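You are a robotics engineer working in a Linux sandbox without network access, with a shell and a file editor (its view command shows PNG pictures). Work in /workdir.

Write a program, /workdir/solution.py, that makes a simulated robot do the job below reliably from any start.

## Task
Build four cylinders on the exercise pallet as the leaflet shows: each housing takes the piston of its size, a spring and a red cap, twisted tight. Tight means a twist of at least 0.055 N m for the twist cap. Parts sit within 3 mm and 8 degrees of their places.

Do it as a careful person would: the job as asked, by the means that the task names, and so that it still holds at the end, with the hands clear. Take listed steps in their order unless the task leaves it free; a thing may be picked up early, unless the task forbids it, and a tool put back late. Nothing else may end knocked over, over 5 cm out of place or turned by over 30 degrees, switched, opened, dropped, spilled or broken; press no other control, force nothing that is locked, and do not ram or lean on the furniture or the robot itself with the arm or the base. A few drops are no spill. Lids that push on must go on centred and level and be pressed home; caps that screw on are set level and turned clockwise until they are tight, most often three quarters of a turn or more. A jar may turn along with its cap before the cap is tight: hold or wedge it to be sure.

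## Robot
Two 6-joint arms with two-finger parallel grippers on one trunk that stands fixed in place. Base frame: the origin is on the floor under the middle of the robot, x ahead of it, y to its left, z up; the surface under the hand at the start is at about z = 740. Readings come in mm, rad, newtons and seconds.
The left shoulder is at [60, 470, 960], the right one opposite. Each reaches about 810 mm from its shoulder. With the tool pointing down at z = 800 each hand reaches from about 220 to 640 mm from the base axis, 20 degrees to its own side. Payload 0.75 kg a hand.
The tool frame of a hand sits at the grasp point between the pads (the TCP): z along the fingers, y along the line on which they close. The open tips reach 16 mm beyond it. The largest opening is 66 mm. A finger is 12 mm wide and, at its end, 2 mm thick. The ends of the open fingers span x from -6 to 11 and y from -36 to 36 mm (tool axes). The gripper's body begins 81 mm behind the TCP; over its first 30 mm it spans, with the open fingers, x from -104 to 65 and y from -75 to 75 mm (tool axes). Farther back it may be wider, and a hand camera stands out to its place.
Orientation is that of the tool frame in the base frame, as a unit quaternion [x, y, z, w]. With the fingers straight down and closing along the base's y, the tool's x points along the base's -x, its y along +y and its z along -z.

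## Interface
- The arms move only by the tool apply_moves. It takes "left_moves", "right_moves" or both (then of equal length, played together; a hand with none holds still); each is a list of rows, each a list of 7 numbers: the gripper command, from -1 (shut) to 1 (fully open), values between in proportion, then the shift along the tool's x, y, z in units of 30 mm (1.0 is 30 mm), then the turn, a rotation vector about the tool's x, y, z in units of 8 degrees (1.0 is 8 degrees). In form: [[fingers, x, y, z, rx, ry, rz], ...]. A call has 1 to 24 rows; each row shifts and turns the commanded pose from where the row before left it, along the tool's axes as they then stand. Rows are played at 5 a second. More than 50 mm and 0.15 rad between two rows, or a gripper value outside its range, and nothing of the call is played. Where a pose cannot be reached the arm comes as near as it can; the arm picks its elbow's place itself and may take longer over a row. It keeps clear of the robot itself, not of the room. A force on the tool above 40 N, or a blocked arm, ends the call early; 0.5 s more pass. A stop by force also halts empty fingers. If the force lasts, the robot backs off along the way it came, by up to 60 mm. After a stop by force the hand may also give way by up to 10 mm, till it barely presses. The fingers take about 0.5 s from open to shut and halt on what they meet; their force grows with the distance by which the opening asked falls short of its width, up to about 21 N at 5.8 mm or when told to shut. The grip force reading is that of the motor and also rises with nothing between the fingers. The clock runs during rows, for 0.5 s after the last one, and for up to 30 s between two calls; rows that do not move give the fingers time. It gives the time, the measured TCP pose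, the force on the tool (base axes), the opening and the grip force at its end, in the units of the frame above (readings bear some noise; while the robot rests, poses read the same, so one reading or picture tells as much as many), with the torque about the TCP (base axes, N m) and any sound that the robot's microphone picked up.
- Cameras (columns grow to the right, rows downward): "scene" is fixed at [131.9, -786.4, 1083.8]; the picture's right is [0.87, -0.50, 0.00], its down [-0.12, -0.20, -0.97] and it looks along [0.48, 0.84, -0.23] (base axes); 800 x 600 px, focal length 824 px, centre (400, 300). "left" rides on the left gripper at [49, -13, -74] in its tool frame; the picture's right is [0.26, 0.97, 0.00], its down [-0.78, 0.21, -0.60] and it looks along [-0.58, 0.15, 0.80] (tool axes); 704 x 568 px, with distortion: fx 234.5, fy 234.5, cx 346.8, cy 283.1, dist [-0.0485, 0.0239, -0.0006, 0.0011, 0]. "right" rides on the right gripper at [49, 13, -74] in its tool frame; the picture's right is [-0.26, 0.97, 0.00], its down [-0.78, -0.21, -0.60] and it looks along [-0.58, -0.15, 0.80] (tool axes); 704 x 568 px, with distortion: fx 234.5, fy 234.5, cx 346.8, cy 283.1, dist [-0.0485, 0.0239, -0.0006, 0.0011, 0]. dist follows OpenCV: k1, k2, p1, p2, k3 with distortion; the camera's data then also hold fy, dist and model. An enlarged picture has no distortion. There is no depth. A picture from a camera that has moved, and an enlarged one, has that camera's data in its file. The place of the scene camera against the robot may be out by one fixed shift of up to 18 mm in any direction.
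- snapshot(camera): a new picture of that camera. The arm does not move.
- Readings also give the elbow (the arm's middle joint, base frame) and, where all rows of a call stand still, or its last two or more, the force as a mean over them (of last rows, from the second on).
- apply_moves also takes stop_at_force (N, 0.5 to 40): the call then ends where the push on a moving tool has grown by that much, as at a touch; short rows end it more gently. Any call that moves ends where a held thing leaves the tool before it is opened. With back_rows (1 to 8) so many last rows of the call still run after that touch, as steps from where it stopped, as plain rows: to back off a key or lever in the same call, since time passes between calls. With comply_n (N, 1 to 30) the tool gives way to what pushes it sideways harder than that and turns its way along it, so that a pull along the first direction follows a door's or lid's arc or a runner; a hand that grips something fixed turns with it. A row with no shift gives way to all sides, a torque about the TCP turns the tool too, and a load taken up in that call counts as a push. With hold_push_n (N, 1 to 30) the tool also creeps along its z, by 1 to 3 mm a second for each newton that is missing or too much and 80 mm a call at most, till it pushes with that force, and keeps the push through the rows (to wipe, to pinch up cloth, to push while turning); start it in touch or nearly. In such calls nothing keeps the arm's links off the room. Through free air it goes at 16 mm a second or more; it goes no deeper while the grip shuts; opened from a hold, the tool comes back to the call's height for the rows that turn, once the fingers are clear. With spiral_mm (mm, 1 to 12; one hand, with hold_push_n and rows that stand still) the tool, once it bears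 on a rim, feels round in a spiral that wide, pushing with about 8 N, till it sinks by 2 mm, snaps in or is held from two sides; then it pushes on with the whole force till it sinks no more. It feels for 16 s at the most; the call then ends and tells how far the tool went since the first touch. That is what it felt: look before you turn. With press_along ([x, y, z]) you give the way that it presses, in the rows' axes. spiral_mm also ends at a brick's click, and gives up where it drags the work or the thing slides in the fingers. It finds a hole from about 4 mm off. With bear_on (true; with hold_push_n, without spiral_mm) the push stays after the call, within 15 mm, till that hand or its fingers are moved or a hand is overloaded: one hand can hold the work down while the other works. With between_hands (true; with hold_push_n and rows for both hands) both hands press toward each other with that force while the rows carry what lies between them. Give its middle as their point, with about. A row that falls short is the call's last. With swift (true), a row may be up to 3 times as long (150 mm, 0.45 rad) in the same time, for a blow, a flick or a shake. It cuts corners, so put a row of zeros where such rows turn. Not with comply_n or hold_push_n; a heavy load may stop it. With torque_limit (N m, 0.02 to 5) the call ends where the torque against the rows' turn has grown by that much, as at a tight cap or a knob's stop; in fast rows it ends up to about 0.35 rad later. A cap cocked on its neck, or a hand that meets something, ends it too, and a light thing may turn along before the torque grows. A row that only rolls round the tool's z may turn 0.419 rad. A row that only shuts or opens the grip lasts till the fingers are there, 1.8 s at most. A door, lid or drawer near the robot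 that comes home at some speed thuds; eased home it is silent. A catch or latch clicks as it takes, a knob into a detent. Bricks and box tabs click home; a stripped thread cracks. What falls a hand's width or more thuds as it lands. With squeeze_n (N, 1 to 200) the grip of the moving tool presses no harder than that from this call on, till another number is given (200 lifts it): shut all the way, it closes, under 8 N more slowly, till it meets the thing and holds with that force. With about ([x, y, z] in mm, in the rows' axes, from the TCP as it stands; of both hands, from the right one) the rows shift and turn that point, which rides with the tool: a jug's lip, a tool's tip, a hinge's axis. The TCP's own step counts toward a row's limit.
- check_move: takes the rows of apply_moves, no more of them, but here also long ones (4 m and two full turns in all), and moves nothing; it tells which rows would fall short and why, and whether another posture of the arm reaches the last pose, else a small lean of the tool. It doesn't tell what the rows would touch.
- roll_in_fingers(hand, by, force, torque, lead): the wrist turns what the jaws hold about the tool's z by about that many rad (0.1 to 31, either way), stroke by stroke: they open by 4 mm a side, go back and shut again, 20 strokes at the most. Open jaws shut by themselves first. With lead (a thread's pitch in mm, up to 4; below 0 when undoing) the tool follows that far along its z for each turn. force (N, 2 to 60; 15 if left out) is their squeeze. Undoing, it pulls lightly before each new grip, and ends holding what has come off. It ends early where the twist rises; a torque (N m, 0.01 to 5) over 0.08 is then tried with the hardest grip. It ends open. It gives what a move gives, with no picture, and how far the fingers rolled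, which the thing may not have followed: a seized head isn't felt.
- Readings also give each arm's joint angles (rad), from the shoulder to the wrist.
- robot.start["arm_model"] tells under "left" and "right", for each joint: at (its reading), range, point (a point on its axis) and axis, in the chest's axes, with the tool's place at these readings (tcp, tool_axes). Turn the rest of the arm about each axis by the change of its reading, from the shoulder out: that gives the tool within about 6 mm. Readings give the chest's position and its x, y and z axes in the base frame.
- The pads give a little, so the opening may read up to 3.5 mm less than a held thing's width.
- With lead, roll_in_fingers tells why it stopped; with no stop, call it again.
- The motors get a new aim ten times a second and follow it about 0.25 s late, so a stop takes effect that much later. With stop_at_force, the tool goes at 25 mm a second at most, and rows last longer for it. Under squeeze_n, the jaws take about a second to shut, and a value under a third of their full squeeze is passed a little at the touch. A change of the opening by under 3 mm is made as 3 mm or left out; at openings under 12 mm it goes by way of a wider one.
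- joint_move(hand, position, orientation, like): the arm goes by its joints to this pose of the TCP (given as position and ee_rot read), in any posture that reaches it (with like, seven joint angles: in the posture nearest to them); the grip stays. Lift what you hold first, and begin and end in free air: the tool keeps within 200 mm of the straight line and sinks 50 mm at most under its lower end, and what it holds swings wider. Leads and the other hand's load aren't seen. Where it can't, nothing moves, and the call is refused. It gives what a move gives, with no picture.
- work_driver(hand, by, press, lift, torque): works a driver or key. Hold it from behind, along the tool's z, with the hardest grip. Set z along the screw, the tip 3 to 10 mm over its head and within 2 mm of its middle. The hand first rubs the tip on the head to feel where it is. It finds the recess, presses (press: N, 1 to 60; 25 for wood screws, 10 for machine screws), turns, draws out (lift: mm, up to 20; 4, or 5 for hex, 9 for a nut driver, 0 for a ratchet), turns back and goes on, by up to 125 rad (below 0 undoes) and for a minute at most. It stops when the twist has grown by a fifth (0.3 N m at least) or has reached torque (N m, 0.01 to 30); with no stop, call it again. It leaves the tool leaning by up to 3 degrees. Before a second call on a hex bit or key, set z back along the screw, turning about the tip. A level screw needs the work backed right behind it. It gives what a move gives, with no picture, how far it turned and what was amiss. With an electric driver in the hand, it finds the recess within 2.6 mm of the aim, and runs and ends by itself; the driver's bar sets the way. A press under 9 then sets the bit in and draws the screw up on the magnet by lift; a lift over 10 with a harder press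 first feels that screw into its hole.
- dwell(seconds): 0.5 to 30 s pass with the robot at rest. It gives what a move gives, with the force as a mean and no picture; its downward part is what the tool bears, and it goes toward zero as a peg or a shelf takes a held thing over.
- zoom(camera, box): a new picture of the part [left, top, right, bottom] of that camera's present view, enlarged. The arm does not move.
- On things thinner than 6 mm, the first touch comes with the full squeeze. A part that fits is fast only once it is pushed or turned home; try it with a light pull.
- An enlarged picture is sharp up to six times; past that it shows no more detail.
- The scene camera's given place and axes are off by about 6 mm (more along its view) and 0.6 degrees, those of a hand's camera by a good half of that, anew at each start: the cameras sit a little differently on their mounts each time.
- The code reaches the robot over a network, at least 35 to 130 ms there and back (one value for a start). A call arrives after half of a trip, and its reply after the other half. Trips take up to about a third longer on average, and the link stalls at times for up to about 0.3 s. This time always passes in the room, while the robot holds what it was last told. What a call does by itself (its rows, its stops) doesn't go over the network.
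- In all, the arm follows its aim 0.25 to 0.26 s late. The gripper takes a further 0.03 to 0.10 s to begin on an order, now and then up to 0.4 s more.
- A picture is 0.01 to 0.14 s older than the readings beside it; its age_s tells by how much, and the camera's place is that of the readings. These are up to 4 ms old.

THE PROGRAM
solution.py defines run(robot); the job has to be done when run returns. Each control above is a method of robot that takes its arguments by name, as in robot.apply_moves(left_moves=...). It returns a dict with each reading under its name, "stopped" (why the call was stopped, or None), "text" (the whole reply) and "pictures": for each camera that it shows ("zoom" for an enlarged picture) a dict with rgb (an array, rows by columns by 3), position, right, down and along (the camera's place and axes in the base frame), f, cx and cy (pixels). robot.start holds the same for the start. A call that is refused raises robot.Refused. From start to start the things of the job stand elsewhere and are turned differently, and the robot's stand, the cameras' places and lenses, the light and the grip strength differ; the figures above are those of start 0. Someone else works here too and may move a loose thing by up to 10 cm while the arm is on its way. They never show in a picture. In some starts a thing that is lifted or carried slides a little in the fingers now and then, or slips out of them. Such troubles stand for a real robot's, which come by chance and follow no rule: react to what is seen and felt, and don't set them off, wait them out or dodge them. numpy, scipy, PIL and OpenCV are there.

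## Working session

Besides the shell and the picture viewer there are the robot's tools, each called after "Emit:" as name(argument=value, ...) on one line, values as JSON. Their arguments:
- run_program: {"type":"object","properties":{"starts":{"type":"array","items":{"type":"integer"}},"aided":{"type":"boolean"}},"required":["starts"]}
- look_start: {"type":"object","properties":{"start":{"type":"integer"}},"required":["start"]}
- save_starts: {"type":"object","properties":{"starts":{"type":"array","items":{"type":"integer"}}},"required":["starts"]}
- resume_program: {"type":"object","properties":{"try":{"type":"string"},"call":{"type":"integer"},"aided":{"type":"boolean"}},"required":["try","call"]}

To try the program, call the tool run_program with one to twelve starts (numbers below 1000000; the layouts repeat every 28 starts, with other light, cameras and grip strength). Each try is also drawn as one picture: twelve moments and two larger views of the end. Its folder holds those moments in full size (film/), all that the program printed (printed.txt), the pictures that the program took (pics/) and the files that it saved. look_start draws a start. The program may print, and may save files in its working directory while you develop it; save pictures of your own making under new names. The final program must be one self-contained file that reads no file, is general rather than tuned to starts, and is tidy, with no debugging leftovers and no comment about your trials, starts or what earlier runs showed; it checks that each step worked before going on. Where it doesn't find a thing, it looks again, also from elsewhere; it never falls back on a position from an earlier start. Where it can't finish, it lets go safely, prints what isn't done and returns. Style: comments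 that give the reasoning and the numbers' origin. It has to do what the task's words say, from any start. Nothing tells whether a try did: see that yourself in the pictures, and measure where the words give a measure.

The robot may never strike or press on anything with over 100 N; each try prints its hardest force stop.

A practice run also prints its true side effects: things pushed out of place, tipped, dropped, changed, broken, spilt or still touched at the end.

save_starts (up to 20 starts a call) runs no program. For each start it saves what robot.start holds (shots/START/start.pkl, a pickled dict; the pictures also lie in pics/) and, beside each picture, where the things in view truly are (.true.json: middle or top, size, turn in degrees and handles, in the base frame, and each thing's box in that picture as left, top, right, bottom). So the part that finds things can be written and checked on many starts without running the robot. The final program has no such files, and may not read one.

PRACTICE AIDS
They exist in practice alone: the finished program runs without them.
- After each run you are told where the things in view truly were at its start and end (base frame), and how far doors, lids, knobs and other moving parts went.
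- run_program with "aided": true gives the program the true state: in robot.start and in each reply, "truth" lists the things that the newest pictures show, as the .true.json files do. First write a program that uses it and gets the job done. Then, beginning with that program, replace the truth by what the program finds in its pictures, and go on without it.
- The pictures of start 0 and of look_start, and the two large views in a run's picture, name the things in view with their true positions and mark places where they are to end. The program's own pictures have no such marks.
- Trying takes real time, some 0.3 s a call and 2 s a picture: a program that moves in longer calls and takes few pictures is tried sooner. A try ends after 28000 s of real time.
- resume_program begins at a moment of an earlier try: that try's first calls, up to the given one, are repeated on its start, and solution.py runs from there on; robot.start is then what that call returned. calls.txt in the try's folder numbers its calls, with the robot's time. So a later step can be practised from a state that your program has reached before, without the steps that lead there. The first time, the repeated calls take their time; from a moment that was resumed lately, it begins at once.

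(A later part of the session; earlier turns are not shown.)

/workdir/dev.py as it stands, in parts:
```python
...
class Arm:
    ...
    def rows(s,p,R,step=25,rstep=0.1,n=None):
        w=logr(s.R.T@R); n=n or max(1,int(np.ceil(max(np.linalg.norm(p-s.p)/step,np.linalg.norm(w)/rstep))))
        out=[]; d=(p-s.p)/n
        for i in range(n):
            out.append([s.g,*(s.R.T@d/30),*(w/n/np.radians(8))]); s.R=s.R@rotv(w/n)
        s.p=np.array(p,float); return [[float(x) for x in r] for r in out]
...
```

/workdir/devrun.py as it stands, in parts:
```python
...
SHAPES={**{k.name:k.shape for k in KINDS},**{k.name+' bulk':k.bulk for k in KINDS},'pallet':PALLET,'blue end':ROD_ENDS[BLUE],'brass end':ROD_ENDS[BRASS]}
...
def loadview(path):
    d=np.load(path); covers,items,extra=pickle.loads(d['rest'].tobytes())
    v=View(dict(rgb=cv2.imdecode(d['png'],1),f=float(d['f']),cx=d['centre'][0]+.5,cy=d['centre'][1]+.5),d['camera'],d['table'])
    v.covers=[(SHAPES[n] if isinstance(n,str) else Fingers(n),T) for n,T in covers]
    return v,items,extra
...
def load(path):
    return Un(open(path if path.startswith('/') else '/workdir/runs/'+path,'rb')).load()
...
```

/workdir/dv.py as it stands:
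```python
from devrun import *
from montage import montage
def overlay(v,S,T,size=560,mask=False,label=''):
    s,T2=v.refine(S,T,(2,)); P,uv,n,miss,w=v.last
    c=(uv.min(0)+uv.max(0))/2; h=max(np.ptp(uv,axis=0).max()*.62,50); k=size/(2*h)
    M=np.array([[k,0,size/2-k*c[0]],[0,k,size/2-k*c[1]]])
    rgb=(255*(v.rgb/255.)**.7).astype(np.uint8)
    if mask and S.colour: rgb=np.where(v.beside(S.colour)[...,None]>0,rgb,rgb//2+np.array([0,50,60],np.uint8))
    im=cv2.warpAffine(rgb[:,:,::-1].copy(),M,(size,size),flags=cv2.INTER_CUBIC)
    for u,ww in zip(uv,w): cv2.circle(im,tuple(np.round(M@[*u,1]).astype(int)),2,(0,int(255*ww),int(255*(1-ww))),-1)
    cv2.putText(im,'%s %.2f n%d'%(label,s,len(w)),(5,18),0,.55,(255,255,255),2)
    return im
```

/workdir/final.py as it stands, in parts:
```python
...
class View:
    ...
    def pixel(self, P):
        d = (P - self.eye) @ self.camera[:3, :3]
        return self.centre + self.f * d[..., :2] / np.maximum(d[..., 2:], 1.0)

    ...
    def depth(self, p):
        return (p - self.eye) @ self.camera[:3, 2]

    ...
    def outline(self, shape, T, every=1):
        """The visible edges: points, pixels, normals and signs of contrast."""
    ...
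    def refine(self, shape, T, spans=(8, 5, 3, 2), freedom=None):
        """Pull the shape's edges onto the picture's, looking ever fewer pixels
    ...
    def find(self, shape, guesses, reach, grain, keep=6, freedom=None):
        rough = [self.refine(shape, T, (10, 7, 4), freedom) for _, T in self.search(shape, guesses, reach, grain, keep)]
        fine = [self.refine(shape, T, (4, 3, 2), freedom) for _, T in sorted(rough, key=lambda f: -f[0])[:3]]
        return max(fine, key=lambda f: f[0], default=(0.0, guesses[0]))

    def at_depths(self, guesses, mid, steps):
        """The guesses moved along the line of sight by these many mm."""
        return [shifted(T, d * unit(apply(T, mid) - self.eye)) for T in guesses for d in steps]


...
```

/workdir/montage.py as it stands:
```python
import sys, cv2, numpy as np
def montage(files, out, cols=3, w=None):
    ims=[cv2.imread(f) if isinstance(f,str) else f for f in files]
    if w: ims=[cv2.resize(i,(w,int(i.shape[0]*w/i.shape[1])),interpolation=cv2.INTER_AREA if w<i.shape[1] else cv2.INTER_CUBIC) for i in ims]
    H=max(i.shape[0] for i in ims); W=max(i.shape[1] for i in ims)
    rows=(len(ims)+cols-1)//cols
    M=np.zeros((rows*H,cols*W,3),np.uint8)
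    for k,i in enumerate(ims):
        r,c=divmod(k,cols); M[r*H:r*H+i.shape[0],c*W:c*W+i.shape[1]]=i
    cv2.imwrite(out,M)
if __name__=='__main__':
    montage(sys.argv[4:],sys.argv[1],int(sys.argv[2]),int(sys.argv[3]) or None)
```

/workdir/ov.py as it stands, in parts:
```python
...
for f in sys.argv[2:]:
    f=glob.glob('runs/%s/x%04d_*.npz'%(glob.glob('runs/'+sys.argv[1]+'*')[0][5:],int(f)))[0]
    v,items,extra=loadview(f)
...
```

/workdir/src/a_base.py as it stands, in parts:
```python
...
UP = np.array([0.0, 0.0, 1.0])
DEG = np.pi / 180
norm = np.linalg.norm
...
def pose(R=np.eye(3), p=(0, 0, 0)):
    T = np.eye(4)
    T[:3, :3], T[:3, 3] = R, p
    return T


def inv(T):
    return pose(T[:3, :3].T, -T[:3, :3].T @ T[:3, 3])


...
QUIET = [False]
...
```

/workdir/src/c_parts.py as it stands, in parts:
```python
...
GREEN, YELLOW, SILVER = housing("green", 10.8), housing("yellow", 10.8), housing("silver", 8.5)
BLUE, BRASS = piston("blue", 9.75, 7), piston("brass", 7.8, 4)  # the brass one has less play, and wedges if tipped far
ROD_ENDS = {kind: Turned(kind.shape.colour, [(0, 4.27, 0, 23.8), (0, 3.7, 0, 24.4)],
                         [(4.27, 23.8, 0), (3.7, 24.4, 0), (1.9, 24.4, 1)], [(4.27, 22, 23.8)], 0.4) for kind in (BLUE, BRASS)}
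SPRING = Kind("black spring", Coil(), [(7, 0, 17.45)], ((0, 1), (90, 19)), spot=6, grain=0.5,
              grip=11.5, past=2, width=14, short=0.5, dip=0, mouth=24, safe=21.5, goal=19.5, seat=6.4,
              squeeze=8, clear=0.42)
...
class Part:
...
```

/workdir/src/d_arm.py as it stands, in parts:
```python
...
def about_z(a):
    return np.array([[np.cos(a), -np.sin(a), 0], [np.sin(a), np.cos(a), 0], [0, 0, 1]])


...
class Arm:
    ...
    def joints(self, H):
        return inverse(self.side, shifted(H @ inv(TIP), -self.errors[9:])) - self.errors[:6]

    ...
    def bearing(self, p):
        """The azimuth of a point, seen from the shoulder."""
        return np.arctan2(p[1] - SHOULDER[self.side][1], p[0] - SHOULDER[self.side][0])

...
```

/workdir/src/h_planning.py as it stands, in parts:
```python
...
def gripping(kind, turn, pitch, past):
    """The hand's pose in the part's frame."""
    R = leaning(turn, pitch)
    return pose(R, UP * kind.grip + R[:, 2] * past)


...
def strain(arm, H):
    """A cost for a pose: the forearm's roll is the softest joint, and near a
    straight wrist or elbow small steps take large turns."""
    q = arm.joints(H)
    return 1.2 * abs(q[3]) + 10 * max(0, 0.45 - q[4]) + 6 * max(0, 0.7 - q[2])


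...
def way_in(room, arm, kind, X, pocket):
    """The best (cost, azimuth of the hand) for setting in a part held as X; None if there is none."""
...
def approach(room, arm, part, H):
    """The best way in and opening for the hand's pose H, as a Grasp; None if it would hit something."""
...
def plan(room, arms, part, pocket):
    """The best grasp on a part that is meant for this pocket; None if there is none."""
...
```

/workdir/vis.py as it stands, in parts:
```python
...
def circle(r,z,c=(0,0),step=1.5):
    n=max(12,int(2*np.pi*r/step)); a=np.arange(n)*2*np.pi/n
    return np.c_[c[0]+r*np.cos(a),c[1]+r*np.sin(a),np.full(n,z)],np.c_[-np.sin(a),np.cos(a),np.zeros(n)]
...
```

View /workdir/v/m.png

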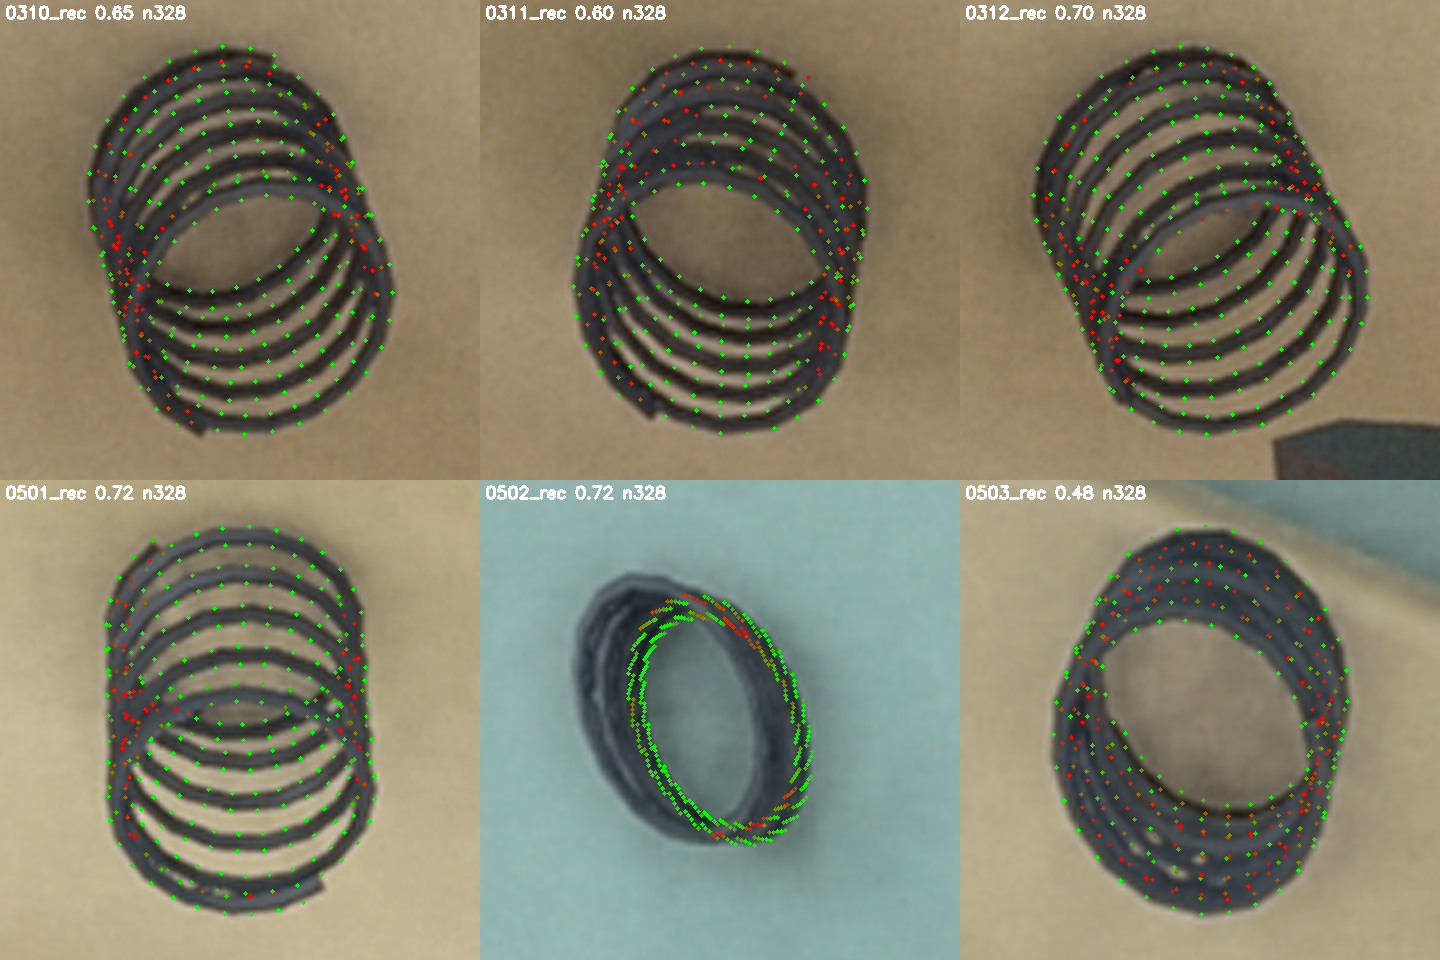

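```bash
cd /workdir && cat > t62.py <<'EOF'
from devrun import *
import h_planning as hp
a_base.QUIET[0]=True
job=load('049_start142/ck_2_far_left.pkl'); room=job.room; room.tried=[]
for arm,p,pocket in ((job.arms[0],(343,35,740),'far left'),(job.arms[1],(495,-289,748),'far left'),(job.arms[1],(504,-228,748),'near left')):
    part=Part(SPRING,pose(p=p))
    g=plan(room,job.arms,part,pocket); print(g.arm.side,g.cost,g.arm.joints(g.hand).round(2))
    for pitch in (15,20,25,30,45):
        H=part.pose@gripping(SPRING,arm.bearing(p),pitch*DEG,2); ap=approach(room,arm,part,H)
        print(pitch,way_in(room,arm,SPRING,inv(gripping(SPRING,0,pitch*DEG,2)),pocket),'strain %.2f'%strain(arm,H),arm.joints(H).round(2),ap and round(ap.cost,2))
EOF
python3 t62.py; grep "^#38[3-7] \|^#36[0-4] " runs/049_start142/log.txt | cut -c1-130
```

```text
left 0.7877588404436813 [-0.9  0.7  1.7 -0.5  0.5  1.2]
15 None strain 0.05 [-1.   0.7  1.6  0.   0.6  0. ] 0.0
20 (np.float64(0.19446869821784174), np.float64(-0.6652515925089135)) strain 0.05 [-1.   0.7  1.7  0.   0.5  0. ] 0.0
25 (np.float64(0.04521561325380071), np.float64(-0.6652515925089135)) strain 1.35 [-1.   0.6  1.8  0.   0.3  0. ] 0.0
30 (np.float64(0.04526467528542086), np.float64(-0.6652515925089135)) strain 2.82 [-1.   0.6  1.8  0.   0.2  0. ] None
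45 (np.float64(3.668549040679366), np.float64(-1.0143174429077795)) strain 5.48 [-1.   0.6  2.   3.2  0.3 -3.1] None
right 7.089740339814796 [ 0.6  1.1  0.8 -0.5  1.8  2.5]
15 None strain 0.01 [0.4 0.6 1.8 0.  0.5 0. ] 0.0
20 None strain 1.04 [0.4 0.5 1.9 0.  0.3 0. ] 0.0
25 None strain 2.47 [0.4 0.5 2.  0.  0.2 0. ] None
30 None strain 3.93 [0.4 0.5 2.  0.  0.1 0. ] None
45 (np.float64(2.712487683352693), np.float64(0.8035246278214213)) strain 4.61 [ 0.4  0.5  2.2 -3.1  0.4  3.1] None
right 0.6652144245407368 [ 0.6  1.1  0.7 -0.3  1.7  2.5]
15 None strain 0.01 [0.5 0.6 1.6 0.  0.6 0. ] 0.0
20 None strain 0.23 [0.5 0.6 1.7 0.  0.4 0. ] 0.0
25 (np.float64(0.014144813415985545), np.float64(0.9246549796296408)) strain 1.68 [0.5 0.6 1.8 0.  0.3 0. ] 0.0
30 (np.float64(0.014119843569377748), np.float64(0.9246549796296408)) strain 3.14 [0.5 0.6 1.9 0.  0.1 0. ] None
45 (np.float64(3.5604855583609623), np.float64(0.5755891292307749)) strain 5.46 [ 0.5  0.6  2.1 -3.1  0.3  3.1] None
#360  seated? blue piston True 0.55 [-0.6 -0.4 -0.6] tilt 0.00
#360 ===== 2 far left t 529 real 594
#360   travel right [ 462.8 -200.6  903.2] lift 0 rows 9 q [ 0.6  0.4  1.5  0.   1.  -0. ]
#363   recognise black spring 0.63 [ 493.5 -292.7  756.3] tilt 0.16 low 747.58 tint 1.00
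#364   recognise black spring 0.52 [ 475.1 -190.8  755.4] tilt 0.35 low 746.58 tint 1.00
#364  grasp right cost 7.66 lean 45.00 pitch 45.00 way [ 0.2  0.2 -1. ] open 30
#364   travel right [ 465.1 -153.5  796.7] lift 0 rows 24 q [ 0.9  1.2  0.7 -0.6  1.8  2.2]
#383   travel right [342.9  17.  903.2] lift 0 rows 17 q [ 1.   0.7  1.1  0.   1.2 -0. ]
#386   recognise black spring 0.51 [342.7  29.1 751.2] tilt 0.47 low 742.39 tint 1.00
#387   recognise black spring 0.11 [487.7 177.3 716.6] tilt 93.76 low 709.27 tint 1.00
#387  grasp left cost 0.52 lean 25.00 pitch 25.00 way [ 0.5 -0.4 -1. ] open 30
#387   travel right [ 330. -329.  900.] lift 0 rows 13 q [ 0.5 -0.   2.1  0.   1.   0.5]
```

```bash
cd /workdir && grep "^#38[89] \|^#39[0-8] " runs/049_start142/log.txt | cut -c1-130; python3 montage.py v/m.png 2 600 runs/049_start142/x0391_watch.jpg runs/049_start142/x0396_watch.jpg runs/049_start142/x0478_seated.jpg runs/049_start142/x0481_seated.jpg
```

```text
#388   travel left [360.6  29.1 792.1] lift 0 rows 36 q [-0.9  1.1  0.7 -0.3  1.7  2.3]
#391   watch black spring 0.71 moved [ 0.6  0.  -3.1] tilt 0.22 low 739.34
#394     home [-1.8  2.3 -3. ]
#395     home [-1.   0.8 -0.5]
#396   watch black spring 0.03 moved [49.4  9.2 40.5] tilt 44.32 low 777.58
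#396 MISHAP the black spring is not where it was
#398   travel left [330. 329. 900.] lift 0.05 rows 38 q [-0.5 -0.   2.1  0.   1.1 -0.4]
```

View /workdir/v/m.png

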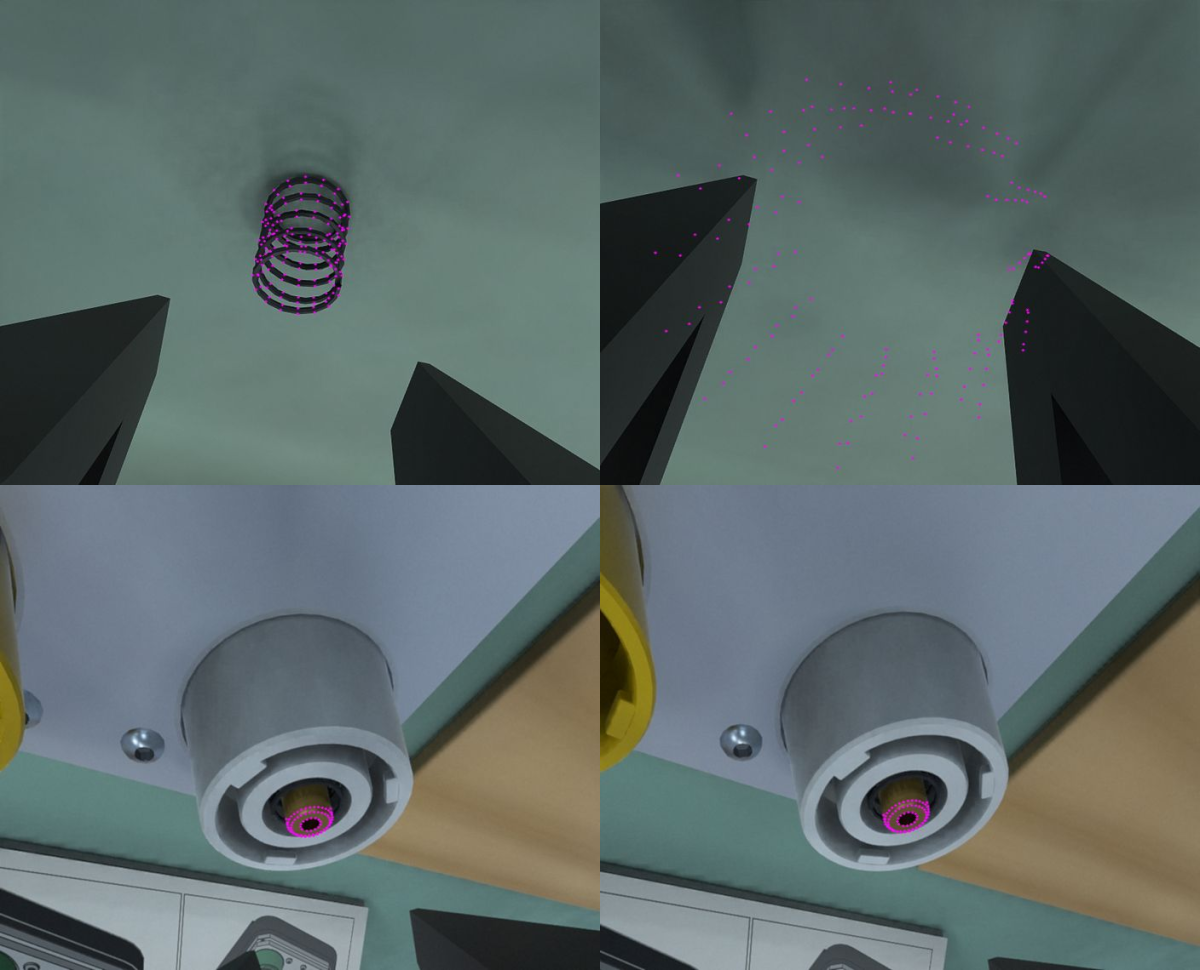

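```bash
cd /workdir && awk -F'[# ]' '$2>=417 && $2<=426 || $2>=464 && $2<=474' runs/049_start142/log.txt | cut -c1-110;  awk -F'[# ]' '$2>=163 && $2<=175 || $2>=238 && $2<=246' runs/049_start143/log.txt | cut -c1-110; cat runs/04[69]_*/log.txt | grep "  down" | awk '{print}' | cut -c1-70 | grep -c "spare -"; cat runs/04[69]_*/log.txt | grep -c "  down"
```

```text
#418   held 0.74 slid [ 0.2 -0.1  0.1] swung 0.27 pitch 44.81 w 13.80 y -0.05
#419     housing 0.70 [-0.9 -1.4  0.3] n 369
#421     home [-0.5 -0.3 -0.6]
#421     lower [-1.  -0.6 28.4] push 0.00
#422     lower [-0.8 -0.7 26.5] push 0.10
#423     lower [-0.7 -0.6 26.4] push 2.01
#424     lower [ 2.5 -0.1 26.7] push 4.35
#425     lower [ 3.1  0.3 26.5] push 6.07
#426   held 0.72 slid [0. 0. 0.] swung 0.00 pitch 44.81 w 13.80 y -0.05
#426   down [ 3.1  0.3 26.5] spare -4.96 tilt [-0.2 -0.1]
#465   held 0.73 slid [ 0.  0. -0.] swung 0.12 pitch 45.13 w 13.80 y -0.09
#466     housing 0.71 [-0.6 -1.1  0.5] n 343
#468     home [ 0.2  0.3 -0.7]
#468     lower [-0.3 -0.  28.3] push 0.00
#469     lower [ 0.1  0.  28.6] push 2.30
#470     lower [ 0.3  0.3 26.9] push 2.60
#471     lower [ 0.5  0.6 22.5] push 0.28
#472     lower [ 0.6  0.5 20.4] push 0.18
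#473     lower [ 0.4  0.7 19.4] push 0.17
#474   held 0.64 slid [ 0.  0. -0.] swung 0.00 pitch 45.13 w 13.80 y -0.09
#474   down [ 0.4  0.7 19.4] spare 2.07 tilt [ 0.2 -0.3]
#163   held 0.68 slid [-0.4 -0.7  0. ] swung 1.46 pitch 28.92 w 7.20 y -0.43
#164     housing 0.68 [ 0.2 -1.5  1. ] n 300
#166     home [ 0.3 -1.1  0.4]
#167     home [ 0.9 -3.7  0.3]
#168     home [-0.6 -0.6 -0. ]
#168     lower [-3.4 -0.9 26.1] push 0.00
#169     lower [-3.  -0.4 24. ] push -0.10
#170     lower [-1.6  0.3 21.7] push -0.40
#171     lower [ 0.7  0.4 19.8] push -0.29
#172     lower [ 0.6  0.3 17.7] push -0.40
#173     lower [ 0.6  0.4 17.7] push 0.60
#174     lower [ 0.8  0.2 16.9] push 0.80
#175   held 0.56 slid [-20.4   3.5   5.8] swung 57.23 pitch 29.29 w 7.20 y -0.28
#175   down [21.7  3.7 20.3] spare -1.33 tilt [-44.6 -11. ]
#238   held 0.67 slid [-0.7 -0.4  0.8] swung 1.66 pitch 28.34 w 7.20 y -0.40
#239     housing 0.70 [ 0.2 -1.6  1.1] n 304
#241     home [ 0.7  0.9 -0.5]
#241     lower [-2.1  0.6 25.6] push 0.00
#242     lower [-2.2  1.1 24.6] push 1.00
#243     lower [-1.9  1.2 24.4] push 2.80
#244     lower [ 1.2  1.  24.7] push 3.41
#245     lower [ 1.2  0.7 24.5] push 5.11
#246   held 0.66 slid [0. 0. 0.] swung 0.00 pitch 28.34 w 7.60 y -0.40
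#246   down [ 1.2  0.7 24.5] spare -5.46 tilt [4.  0.2]
16
82
```

```bash
cd /workdir && cat > st.py <<'EOF'
import re,glob,sys,numpy as np
np.set_printoptions(precision=1,suppress=True,linewidth=200)
K=['housing','piston','spring','cap']; rows={}
for f in sum((sorted(glob.glob(f'runs/{r}_*/log.txt')) for r in sys.argv[1:]),[]):
    low=[]
    for l in open(f):
        if '=====' in l: w=l.split(); step=w[2]; pocket=w[3][0]+w[4][0]
        if ' lower ' in l: low.append([float(x) for x in re.findall(r'-?\d+\.\d*',l.split('lower')[1])])
        if '  down ' in l and low:
            sp=float(l.split('spare')[1].split()[0]); rows.setdefault(int(step),[]).append((f[5:17],l.split()[0],pocket,sp,np.array(low))); low=[]
for s,R in rows.items():
    mouth=[3.85,24,27.3,24][s]; print(K[s],len(R),'fail',sum(r[3]<0 for r in R))
    ok=np.array([[*r[4][0,:2],*r[4][np.argmin(abs(r[4][:,2]-mouth)),:2],*r[4][-1,:2]] for r in R if r[3]>=0]); print('  ok mean',ok.mean(0),'sd',ok.std(0))
    for r in R:
        if r[3]<0: print('  ',*r[:4],'first',r[4][0,:3],'last',r[4][-1],'touch',next((x[:3] for x in r[4] if x[3]>1.5),None))
EOF
python3 st.py 046 049
```

```text
housing 34 fail 2
  ok mean [-2.8 -0.4 -1.8  0.2  0.4  0.1] sd [0.6 0.4 0.9 0.4 0.7 0.4]
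   046_start113 #81 fl -2.56 first [-1.7 -0.8  7.7] last [1.6 0.8 5.5 6.1] touch [-0.   0.5  6.3]
   046_start116 #95 fr -0.08 first [-2.6 -0.6  7.6] last [ 1.8 -0.4  2.9  3.6] touch [ 0.4 -0.4  2.5]
piston 29 fail 2
  ok mean [-2.8 -0.4 -2.4 -0.   0.5  0.5] sd [0.6 0.5 0.6 0.4 0.7 0.4]
   049_start143 #175 fl -1.33 first [-3.4 -0.9 26.1] last [ 0.8  0.2 16.9  0.8] touch None
   049_start143 #246 fl -5.46 first [-2.1  0.6 25.6] last [ 1.2  0.7 24.5  5.1] touch [-1.9  1.2 24.4]
spring 19 fail 12
  ok mean [-0.4 -0.2 -0.4 -0.   1.   0.6] sd [0.3 0.2 0.5 0.4 0.9 0.2]
   046_start113 #333 fl -0.64 first [-0.1  0.2 29.1] last [ 2.4  0.6 22.1  5. ] touch [ 0.8  0.5 24.7]
   046_start113 #344 fl -4.21 first [-1.4 -1.  28.7] last [ 2.9 -0.2 25.7  5. ] touch [-0.4 -1.  26.3]
   046_start113 #360 fl -3.19 first [ 0.2 -0.6 28.5] last [ 2.7  1.  24.7  6.2] touch [ 0.2  1.  26.3]
   046_start113 #376 fl -3.59 first [-0.3 -0.9 29. ] last [ 2.2  0.2 25.1  6.1] touch [ 0.7 -0.9 27.4]
   049_start142 #426 fl -4.96 first [-1.  -0.6 28.4] last [ 3.1  0.3 26.5  6.1] touch [-0.7 -0.6 26.4]
   049_start142 #462 fl -4.54 first [ 0.4 -0.5 28.2] last [ 3.1  0.8 26.   5.8] touch [ 2.4  0.7 26.2]
   049_start142 #508 fl -1.21 first [-0.3 -0.8 28.6] last [ 3.1  0.7 22.7  6.1] touch [ 0.2  0.4 26.4]
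   049_start142 #525 fl -4.49 first [-1.1  0.4 29. ] last [ 2.5  0.6 26.   5. ] touch [ 1.9  0.6 26.2]
   049_start143 #551 fl -1.28 first [ 0.3 -0.3 28.5] last [ 3.3  0.7 22.8  6.3] touch [ 2.   0.8 25.2]
   049_start143 #629 nl -4.81 first [-0.7 -0.4 29.2] last [ 2.3  0.7 26.3  5.1] touch [ 0.6  0.6 25.9]
   049_start143 #640 nl -5.07 first [-0.7 -0.7 29.2] last [ 3.2  0.5 26.6  5.4] touch [ 1.8  0.3 26.5]
   049_start143 #651 nl -4.97 first [-0.8 -1.  29.3] last [ 2.4  0.3 26.5  5.2] touch [ 1.8  0.3 26.6]
```

```bash
cd /workdir && awk -F'[# ]' '$2>=540 && $2<=670' runs/049_start143/log.txt | grep "housing\|down\|seated\|held\|=====" | cut -c1-110; cat > crop.py <<'EOF'
import sys
from dv import *
ims=[]
for a in sys.argv[1:]:
    r,n=a.split(':'); f=glob.glob('runs/%s*/x%04d_*.npz'%(r,int(n)))[0]
    v,items,extra=loadview(f); n,T=items[0]; p=T[:3,3]+UP*(20 if 'hous' in n else 0); c=v.pixel(p); h=24*v.f/v.depth(p); size=400;k=size/(2*h)
    M=np.array([[k,0,size/2-k*c[0]],[0,k,size/2-k*c[1]]])
    im=cv2.warpAffine((255*(v.rgb/255.)**.6).astype(np.uint8)[:,:,::-1].copy(),M,(size,size),flags=cv2.INTER_CUBIC)
    for u in v.outline(SHAPES[n],T)[1][::3]: cv2.circle(im,tuple(np.round(M@[*u,1]).astype(int)),1,(255,0,255),-1)
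    cv2.putText(im,a[-7:]+os.path.basename(f)[5:-4],(5,18),0,.55,(255,255,255),2); ims.append(im)
montage(ims,'v/m.png',min(4,len(ims)))
EOF
python3 crop.py 049_start143:551 049_start143:629 049_start143:640 049_start143:651 049_start142:426 049_start142:462 046_start113:333 046_start113:344
```

```text
#541   held 0.71 slid [ 1.5 -0.1  2.4] swung 0.50 pitch 24.77 w 13.70 y -0.06
#542     housing 0.70 [ 0.1 -1.3  1.2] n 318
#551   held 0.63 slid [0. 0. 0.] swung 0.00 pitch 24.77 w 13.70 y -0.06
#551   down [ 3.3  0.7 22.8] spare -1.28 tilt [-0.3 -0.4]
#554   held 0.70 slid [-0.  -0.   0.1] swung 0.10 pitch 24.71 w 13.70 y -0.05
#555     housing 0.69 [ 0.9 -2.   1.3] n 284
#564   held 0.56 slid [0. 0. 0.] swung 0.00 pitch 24.71 w 13.70 y -0.05
#564   down [ 1.4  0.5 21.3] spare 0.22 tilt [ 0.  -0.2]
#567     housing 0.75 [ 0.4 -1.8  1.2] n 389
#568  seated? black spring True 0.62 [-0.1  0.2 -0. ] tilt 0.00
#568 ===== 2 far right t 840 real 972
#586   held 0.69 slid [-0.1 -0.1  0.1] swung 0.61 pitch 34.25 w 13.70 y -0.00
#587     housing 0.71 [ 0.2 -1.2  0.4] n 394
#596   held 0.62 slid [ 0. -0.  0.] swung 0.00 pitch 34.25 w 13.70 y -0.00
#596   down [ 1.3  0.7 21.1] spare 0.43 tilt [ 0.4 -0.3]
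#599     housing 0.69 [ 0.1 -1.5 -0.2] n 400
#600  seated? black spring True 0.55 [-0.  -0.3 -0.6] tilt 0.00
#600 ===== 2 near left t 889 real 1040
#619   held 0.77 slid [ 1.6 -0.   1.8] swung 0.36 pitch 44.72 w 13.70 y 0.06
#620     housing 0.69 [ 1.1 -0.6  0.8] n 356
#629   held 0.69 slid [ 0.  0. -0.] swung 0.00 pitch 44.72 w 13.70 y 0.06
#629   down [ 2.3  0.7 26.3] spare -4.81 tilt [-0.1  0.3]
#632   held 0.76 slid [-0. -0.  0.] swung 0.05 pitch 44.72 w 13.70 y 0.04
#633     housing 0.69 [ 1.4 -0.9  0.2] n 381
#640   held 0.69 slid [0. 0. 0.] swung 0.00 pitch 44.72 w 13.70 y 0.04
#640   down [ 3.2  0.5 26.6] spare -5.07 tilt [-0.7  0.1]
#643   held 0.77 slid [ 0.  0. -0.] swung 0.02 pitch 44.70 w 13.70 y 0.04
#644     housing 0.70 [ 1.6 -0.5  0.3] n 383
#651   held 0.69 slid [0. 0. 0.] swung 0.00 pitch 44.70 w 13.70 y 0.04
#651   down [ 2.4  0.3 26.5] spare -4.97 tilt [-0.1 -0.1]
#654   held 0.77 slid [ 0.  0. -0.] swung 0.02 pitch 44.69 w 13.70 y 0.05
#655     housing 0.69 [ 1.5 -0.7  0.6] n 385
#666   held 0.53 slid [0. 0. 0.] swung 0.00 pitch 44.69 w 13.70 y 0.05
#666   down [ 2.8  0.8 18.6] spare 2.88 tilt [-0.2  0.2]
#669     housing 0.69 [ 1.8 -0.5 -0. ] n 387
#670  seated? black spring True 0.60 [ 0.  -0.2 -0.3] tilt 0.00
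#670 ===== 2 near right t 964 real 1169
```

View /workdir/v/m.png

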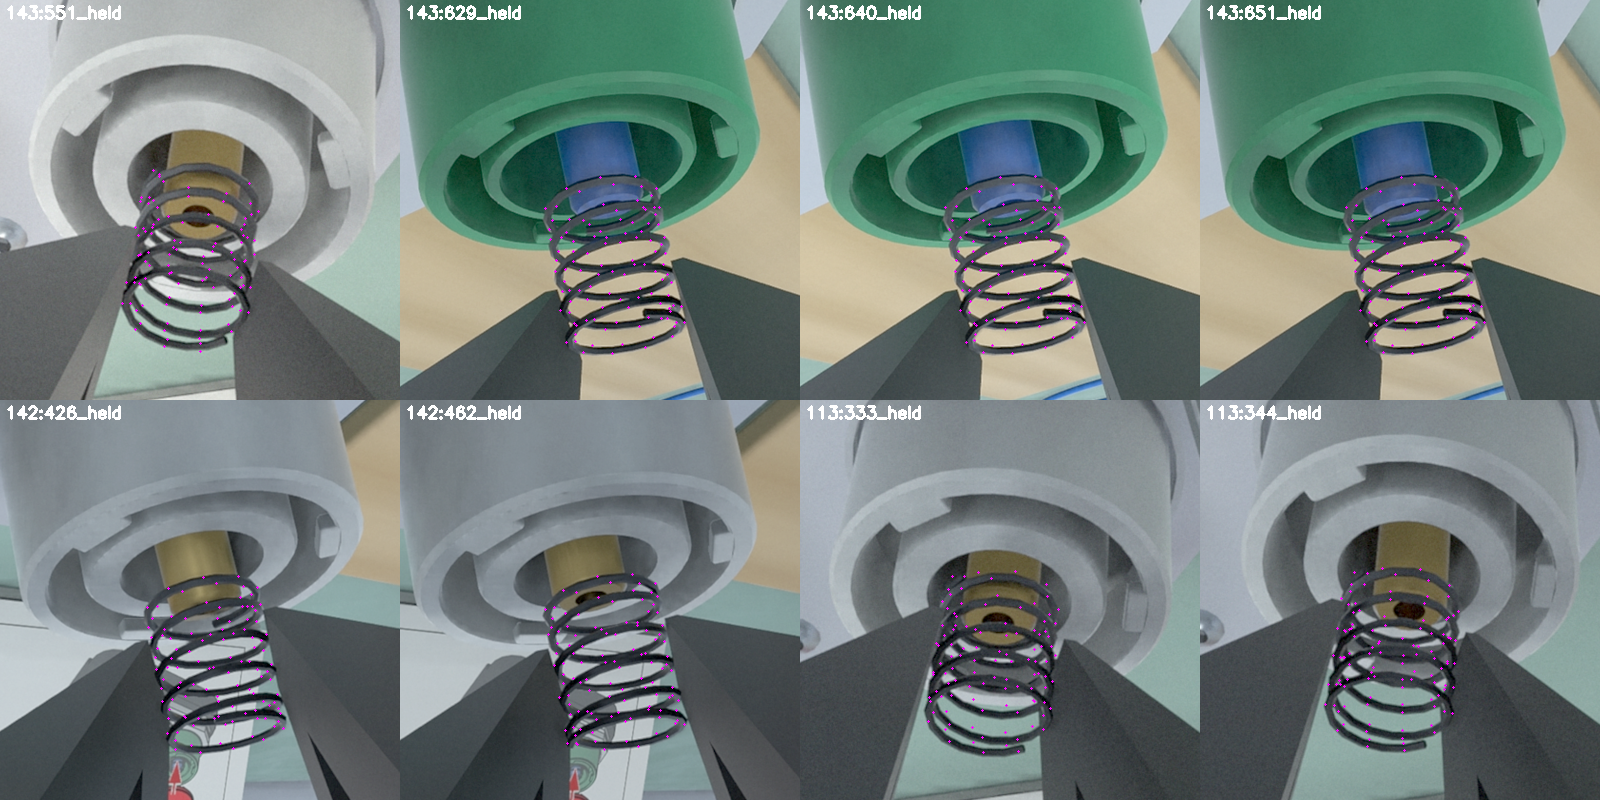

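```bash
cd /workdir && cat > t63.py <<'EOF'
from devrun import *
for r,ns,hk,rod,sh in (('049_start143',(541,551,554,564),SILVER,BRASS,'left'),('049_start143',(586,596),YELLOW,BLUE,'right'),('049_start143',(619,629,640,651,666),GREEN,BLUE,'right'),('049_start142',(418,426,462,474),SILVER,BRASS,'right'),('046_start113',(333,344,360,376),SILVER,BRASS,'left')):
    for n in ns:
        f=glob.glob('runs/%s/x%04d_*.npz'%(r,n))[0]; v,items,extra=loadview(f); T=items[0][1]
        s0,T=v.refine(SPRING.shape,T,(4,3,2))
        cov=v.covers; H=[c for c in cov if c[0] is hk.shape and norm(c[1][:2,3]-T[:2,3])<30][0]
        v.covers=[c for c in cov if c is not H]+[(SPRING.bulk,T)]
        s,F=v.find(hk.shape,v.at_depths([pose(p=H[1][:3,3])],hk.middle,(-2,0,2)),4,.5,freedom=3)
        v.covers=cov[:1]
        s2,R=v.find(ROD_ENDS[rod],[pose(p=F[:3,3]+UP*rod.seat)],2,.3,freedom=2)
        b=np.arctan2(*(F[:3,3]-SHOULDER[sh])[1::-1]); ax=about_z(b)
        print(r[-3:],n,'housing %.2f'%s,'spring-housing',(T[:3,3]-F[:3,3])@ax,'rod %.2f'%s2,((R[:3,3]-F[:3,3])@ax)[:2],'housing shift',(F[:3,3]-H[1][:3,3])@ax)
EOF
python3 t63.py
```

```text
143 541 housing 0.74 spring-housing [-13.8  -2.2  50. ] rod 0.46 [0.1 0. ] housing shift [0.1 0.3 0.4]
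143 551 housing 0.65 spring-housing [ 2.6  0.6 23.1] rod 0.56 [0.2 0.3] housing shift [ 0.7  0.  -0.3]
143 554 housing 0.68 spring-housing [-18.1  -2.   45.8] rod 0.48 [-0.1  0. ] housing shift [ 0.8 -0.1  0. ]
143 564 housing 0.63 spring-housing [ 1.7  0.1 20.8] rod 0.44 [-0.1  0. ] housing shift [-0.3  0.4  0.5]
143 586 housing 0.78 spring-housing [-10.5  -2.7  54.2] rod 0.50 [-0.3 -0.7] housing shift [-0.2 -0.3 -0.5]
143 596 housing 0.69 spring-housing [ 1.4  0.2 21.7] rod 0.52 [-0.2 -0.2] housing shift [-0.1  0.5 -0.3]
143 619 housing 0.76 spring-housing [-16.9  -4.3  46. ] rod 0.58 [-0.1  0.8] housing shift [0.2 0.8 0.3]
143 629 housing 0.67 spring-housing [ 1.9  0.8 26.6] rod 0.42 [0.4 1.5] housing shift [ 0.2 -0.1 -0.2]
143 640 housing 0.67 spring-housing [ 2.7  0.1 26.4] rod 0.47 [0.6 0.9] housing shift [0.4 0.3 0.2]
143 651 housing 0.66 spring-housing [ 2.1  0.1 26.5] rod 0.39 [-0.2 -0.3] housing shift [0.2 0.2 0.1]
143 666 housing 0.67 spring-housing [ 2.4  0.1 18.7] rod 0.62 [-0.  -0.1] housing shift [ 0.3  0.6 -0. ]
142 418 housing 0.76 spring-housing [-11.6  -3.3  49.5] rod 0.57 [-0.3 -0.2] housing shift [-0.6 -0.8 -0. ]
142 426 housing 0.62 spring-housing [ 2.8  0.1 26.6] rod 0.30 [0.5 0.6] housing shift [ 0.3  0.2 -0.2]
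142 462 housing 0.63 spring-housing [ 2.7  0.9 26.3] rod 0.35 [0.8 0.1] housing shift [ 0.4 -0.1 -0.3]
142 474 housing 0.61 spring-housing [ 0.6  0.5 19.4] rod 0.37 [0.8 0.3] housing shift [-0.2  0.2  0.1]
113 333 housing 0.63 spring-housing [ 1.9  0.5 22.8] rod 0.50 [-0.1  0.2] housing shift [ 1.1  0.1 -0.2]
113 344 housing 0.64 spring-housing [ 1.8 -0.2 26.2] rod 0.38 [0.7 0.7] housing shift [ 0.7  0.1 -0. ]
113 360 housing 0.65 spring-housing [ 4.2  1.  25.9] rod 0.37 [-0.2 -0.3] housing shift [-1.3 -0.1 -0.5]
113 376 housing 0.64 spring-housing [ 3.4  0.4 25.9] rod 0.49 [-0.   0.2] housing shift [-1.2 -0.3 -0.4]
```

```bash
cd /workdir && cat > t64.py <<'EOF'
import re,glob,sys
for f in sum((sorted(glob.glob(f'runs/{r}_*/log.txt')) for r in sys.argv[2:]),[]):
    low=[];step=None
    for l in open(f):
        if '=====' in l: w=l.split(); step=w[2]; pocket=w[3][0]+w[4][0]
        if ' held ' in l and 'pitch' in l: pitch=l.split('pitch')[1].split()[0][:2]
        if ' lower ' in l: low.append(','.join('%.1f'%float(x) for x in re.findall(r'-?\d+\.\d*',l.split('lower')[1])))
        if '  down ' in l and low:
            if step==sys.argv[1]: print(f[14:17],l.split()[0],pocket,pitch,' '.join(low))
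            low=[]
EOF
python3 t64.py 2 040 046 049 | cut -c1-210
```

```text
113 #333 fl 23 -0.1,0.2,29.1,0.0 0.3,0.3,26.1,-1.0 1.2,0.3,26.6,1.5 0.8,0.5,24.7,1.6 1.4,0.4,23.1,2.0 1.9,0.3,22.6,3.5 2.4,0.6,22.1,5.0
113 #344 fl 19 -1.4,-1.0,28.7,0.0 -0.4,-1.0,26.3,-0.4 -0.4,-1.0,26.3,1.6 0.9,-0.7,26.3,3.6 2.9,-0.2,25.7,5.0
113 #360 fl 21 0.2,-0.6,28.5,0.0 -0.2,1.0,26.4,-0.1 0.2,1.0,26.3,1.8 1.6,0.8,26.4,3.9 2.3,1.0,25.1,4.6 2.7,1.0,24.7,6.2
113 #376 fl 20 -0.3,-0.9,29.0,0.0 -0.4,-0.7,27.3,0.3 0.7,-0.9,27.4,2.4 0.7,-0.1,25.5,2.5 1.0,-0.1,25.5,4.5 2.2,0.2,25.1,6.1
142 #426 fl 44 -1.0,-0.6,28.4,0.0 -0.8,-0.7,26.5,0.1 -0.7,-0.6,26.4,2.0 2.5,-0.1,26.7,4.3 3.1,0.3,26.5,6.1
142 #462 fl 45 0.4,-0.5,28.2,0.0 0.5,0.3,26.4,0.2 2.4,0.7,26.2,2.0 2.4,0.8,26.1,3.9 3.1,0.8,26.0,5.8
142 #474 fl 45 -0.3,-0.0,28.3,0.0 0.1,0.0,28.6,2.3 0.3,0.3,26.9,2.6 0.5,0.6,22.5,0.3 0.6,0.5,20.4,0.2 0.4,0.7,19.4,0.2
142 #508 fl 25 -0.3,-0.8,28.6,0.0 0.1,-0.9,26.3,-0.3 0.2,0.4,26.4,1.8 0.6,0.4,24.7,2.1 1.7,0.7,22.9,2.3 2.1,0.8,22.8,4.2 3.1,0.7,22.7,6.1
142 #525 fl 25 -1.1,0.4,29.0,0.0 -0.8,0.5,27.0,0.1 -0.1,0.4,26.4,1.4 1.9,0.6,26.2,3.2 2.5,0.6,26.0,5.0
143 #551 fl 24 0.3,-0.3,28.5,0.0 0.3,0.2,27.8,1.3 0.9,0.2,24.6,0.1 2.0,0.8,25.2,2.7 2.5,0.8,23.4,2.9 2.5,0.8,22.9,4.4 3.3,0.7,22.8,6.3
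143 #564 fl 24 -0.2,-0.1,28.4,0.0 -0.4,-0.0,27.1,0.7 0.2,0.2,24.9,0.5 0.8,0.3,24.4,2.0 0.2,0.2,20.9,0.5 1.4,0.5,21.3,2.3
143 #596 fr 34 -0.9,-0.1,28.7,0.0 -0.7,-0.1,27.8,1.1 -0.8,-0.0,24.7,-0.0 -0.8,0.0,23.0,0.3 1.0,0.6,21.6,0.9 1.3,0.7,21.1,2.4
143 #629 nl 44 -0.7,-0.4,29.2,0.0 -0.7,-0.4,27.2,-0.0 -0.6,-0.0,26.4,1.1 0.6,0.6,25.9,2.7 2.3,0.7,26.3,5.1
143 #640 nl 44 -0.7,-0.7,29.2,0.0 -0.3,0.6,26.8,-0.4 1.0,0.3,26.6,1.4 1.8,0.3,26.5,3.3 3.2,0.5,26.6,5.4
143 #651 nl 44 -0.8,-1.0,29.3,0.0 -0.3,-0.3,27.4,0.1 0.3,0.1,26.7,1.4 1.8,0.3,26.6,3.4 2.4,0.3,26.5,5.2
143 #666 nl 44 -0.4,-0.2,29.7,0.0 -0.4,-0.4,27.5,-0.1 0.6,-0.0,26.5,0.9 1.7,0.3,26.5,2.9 3.6,0.8,26.4,4.7 3.1,0.8,21.5,1.9 2.8,0.8,18.6,1.0
144 #357 fl 19 -0.6,-0.5,28.9,0.0 -0.9,-0.8,27.0,0.0 -0.1,-0.1,26.1,1.2 0.9,-0.1,25.9,3.0 0.5,0.2,21.6,0.6 0.1,0.3,18.6,-0.3
144 #386 fr 34 -0.6,-0.1,28.6,0.0 -1.1,0.3,27.4,0.8 -0.9,0.5,27.4,2.8 -0.5,0.0,23.7,1.1 0.9,0.3,23.6,2.9 0.1,0.7,18.7,0.1
144 #415 nl 29 0.1,-0.4,29.4,0.0 0.3,0.5,27.7,0.3 -0.0,0.6,24.2,-1.2 0.4,0.5,22.5,-0.9 1.4,0.6,23.1,1.6 1.9,0.5,21.7,2.2 0.9,0.3,16.9,-0.5
```

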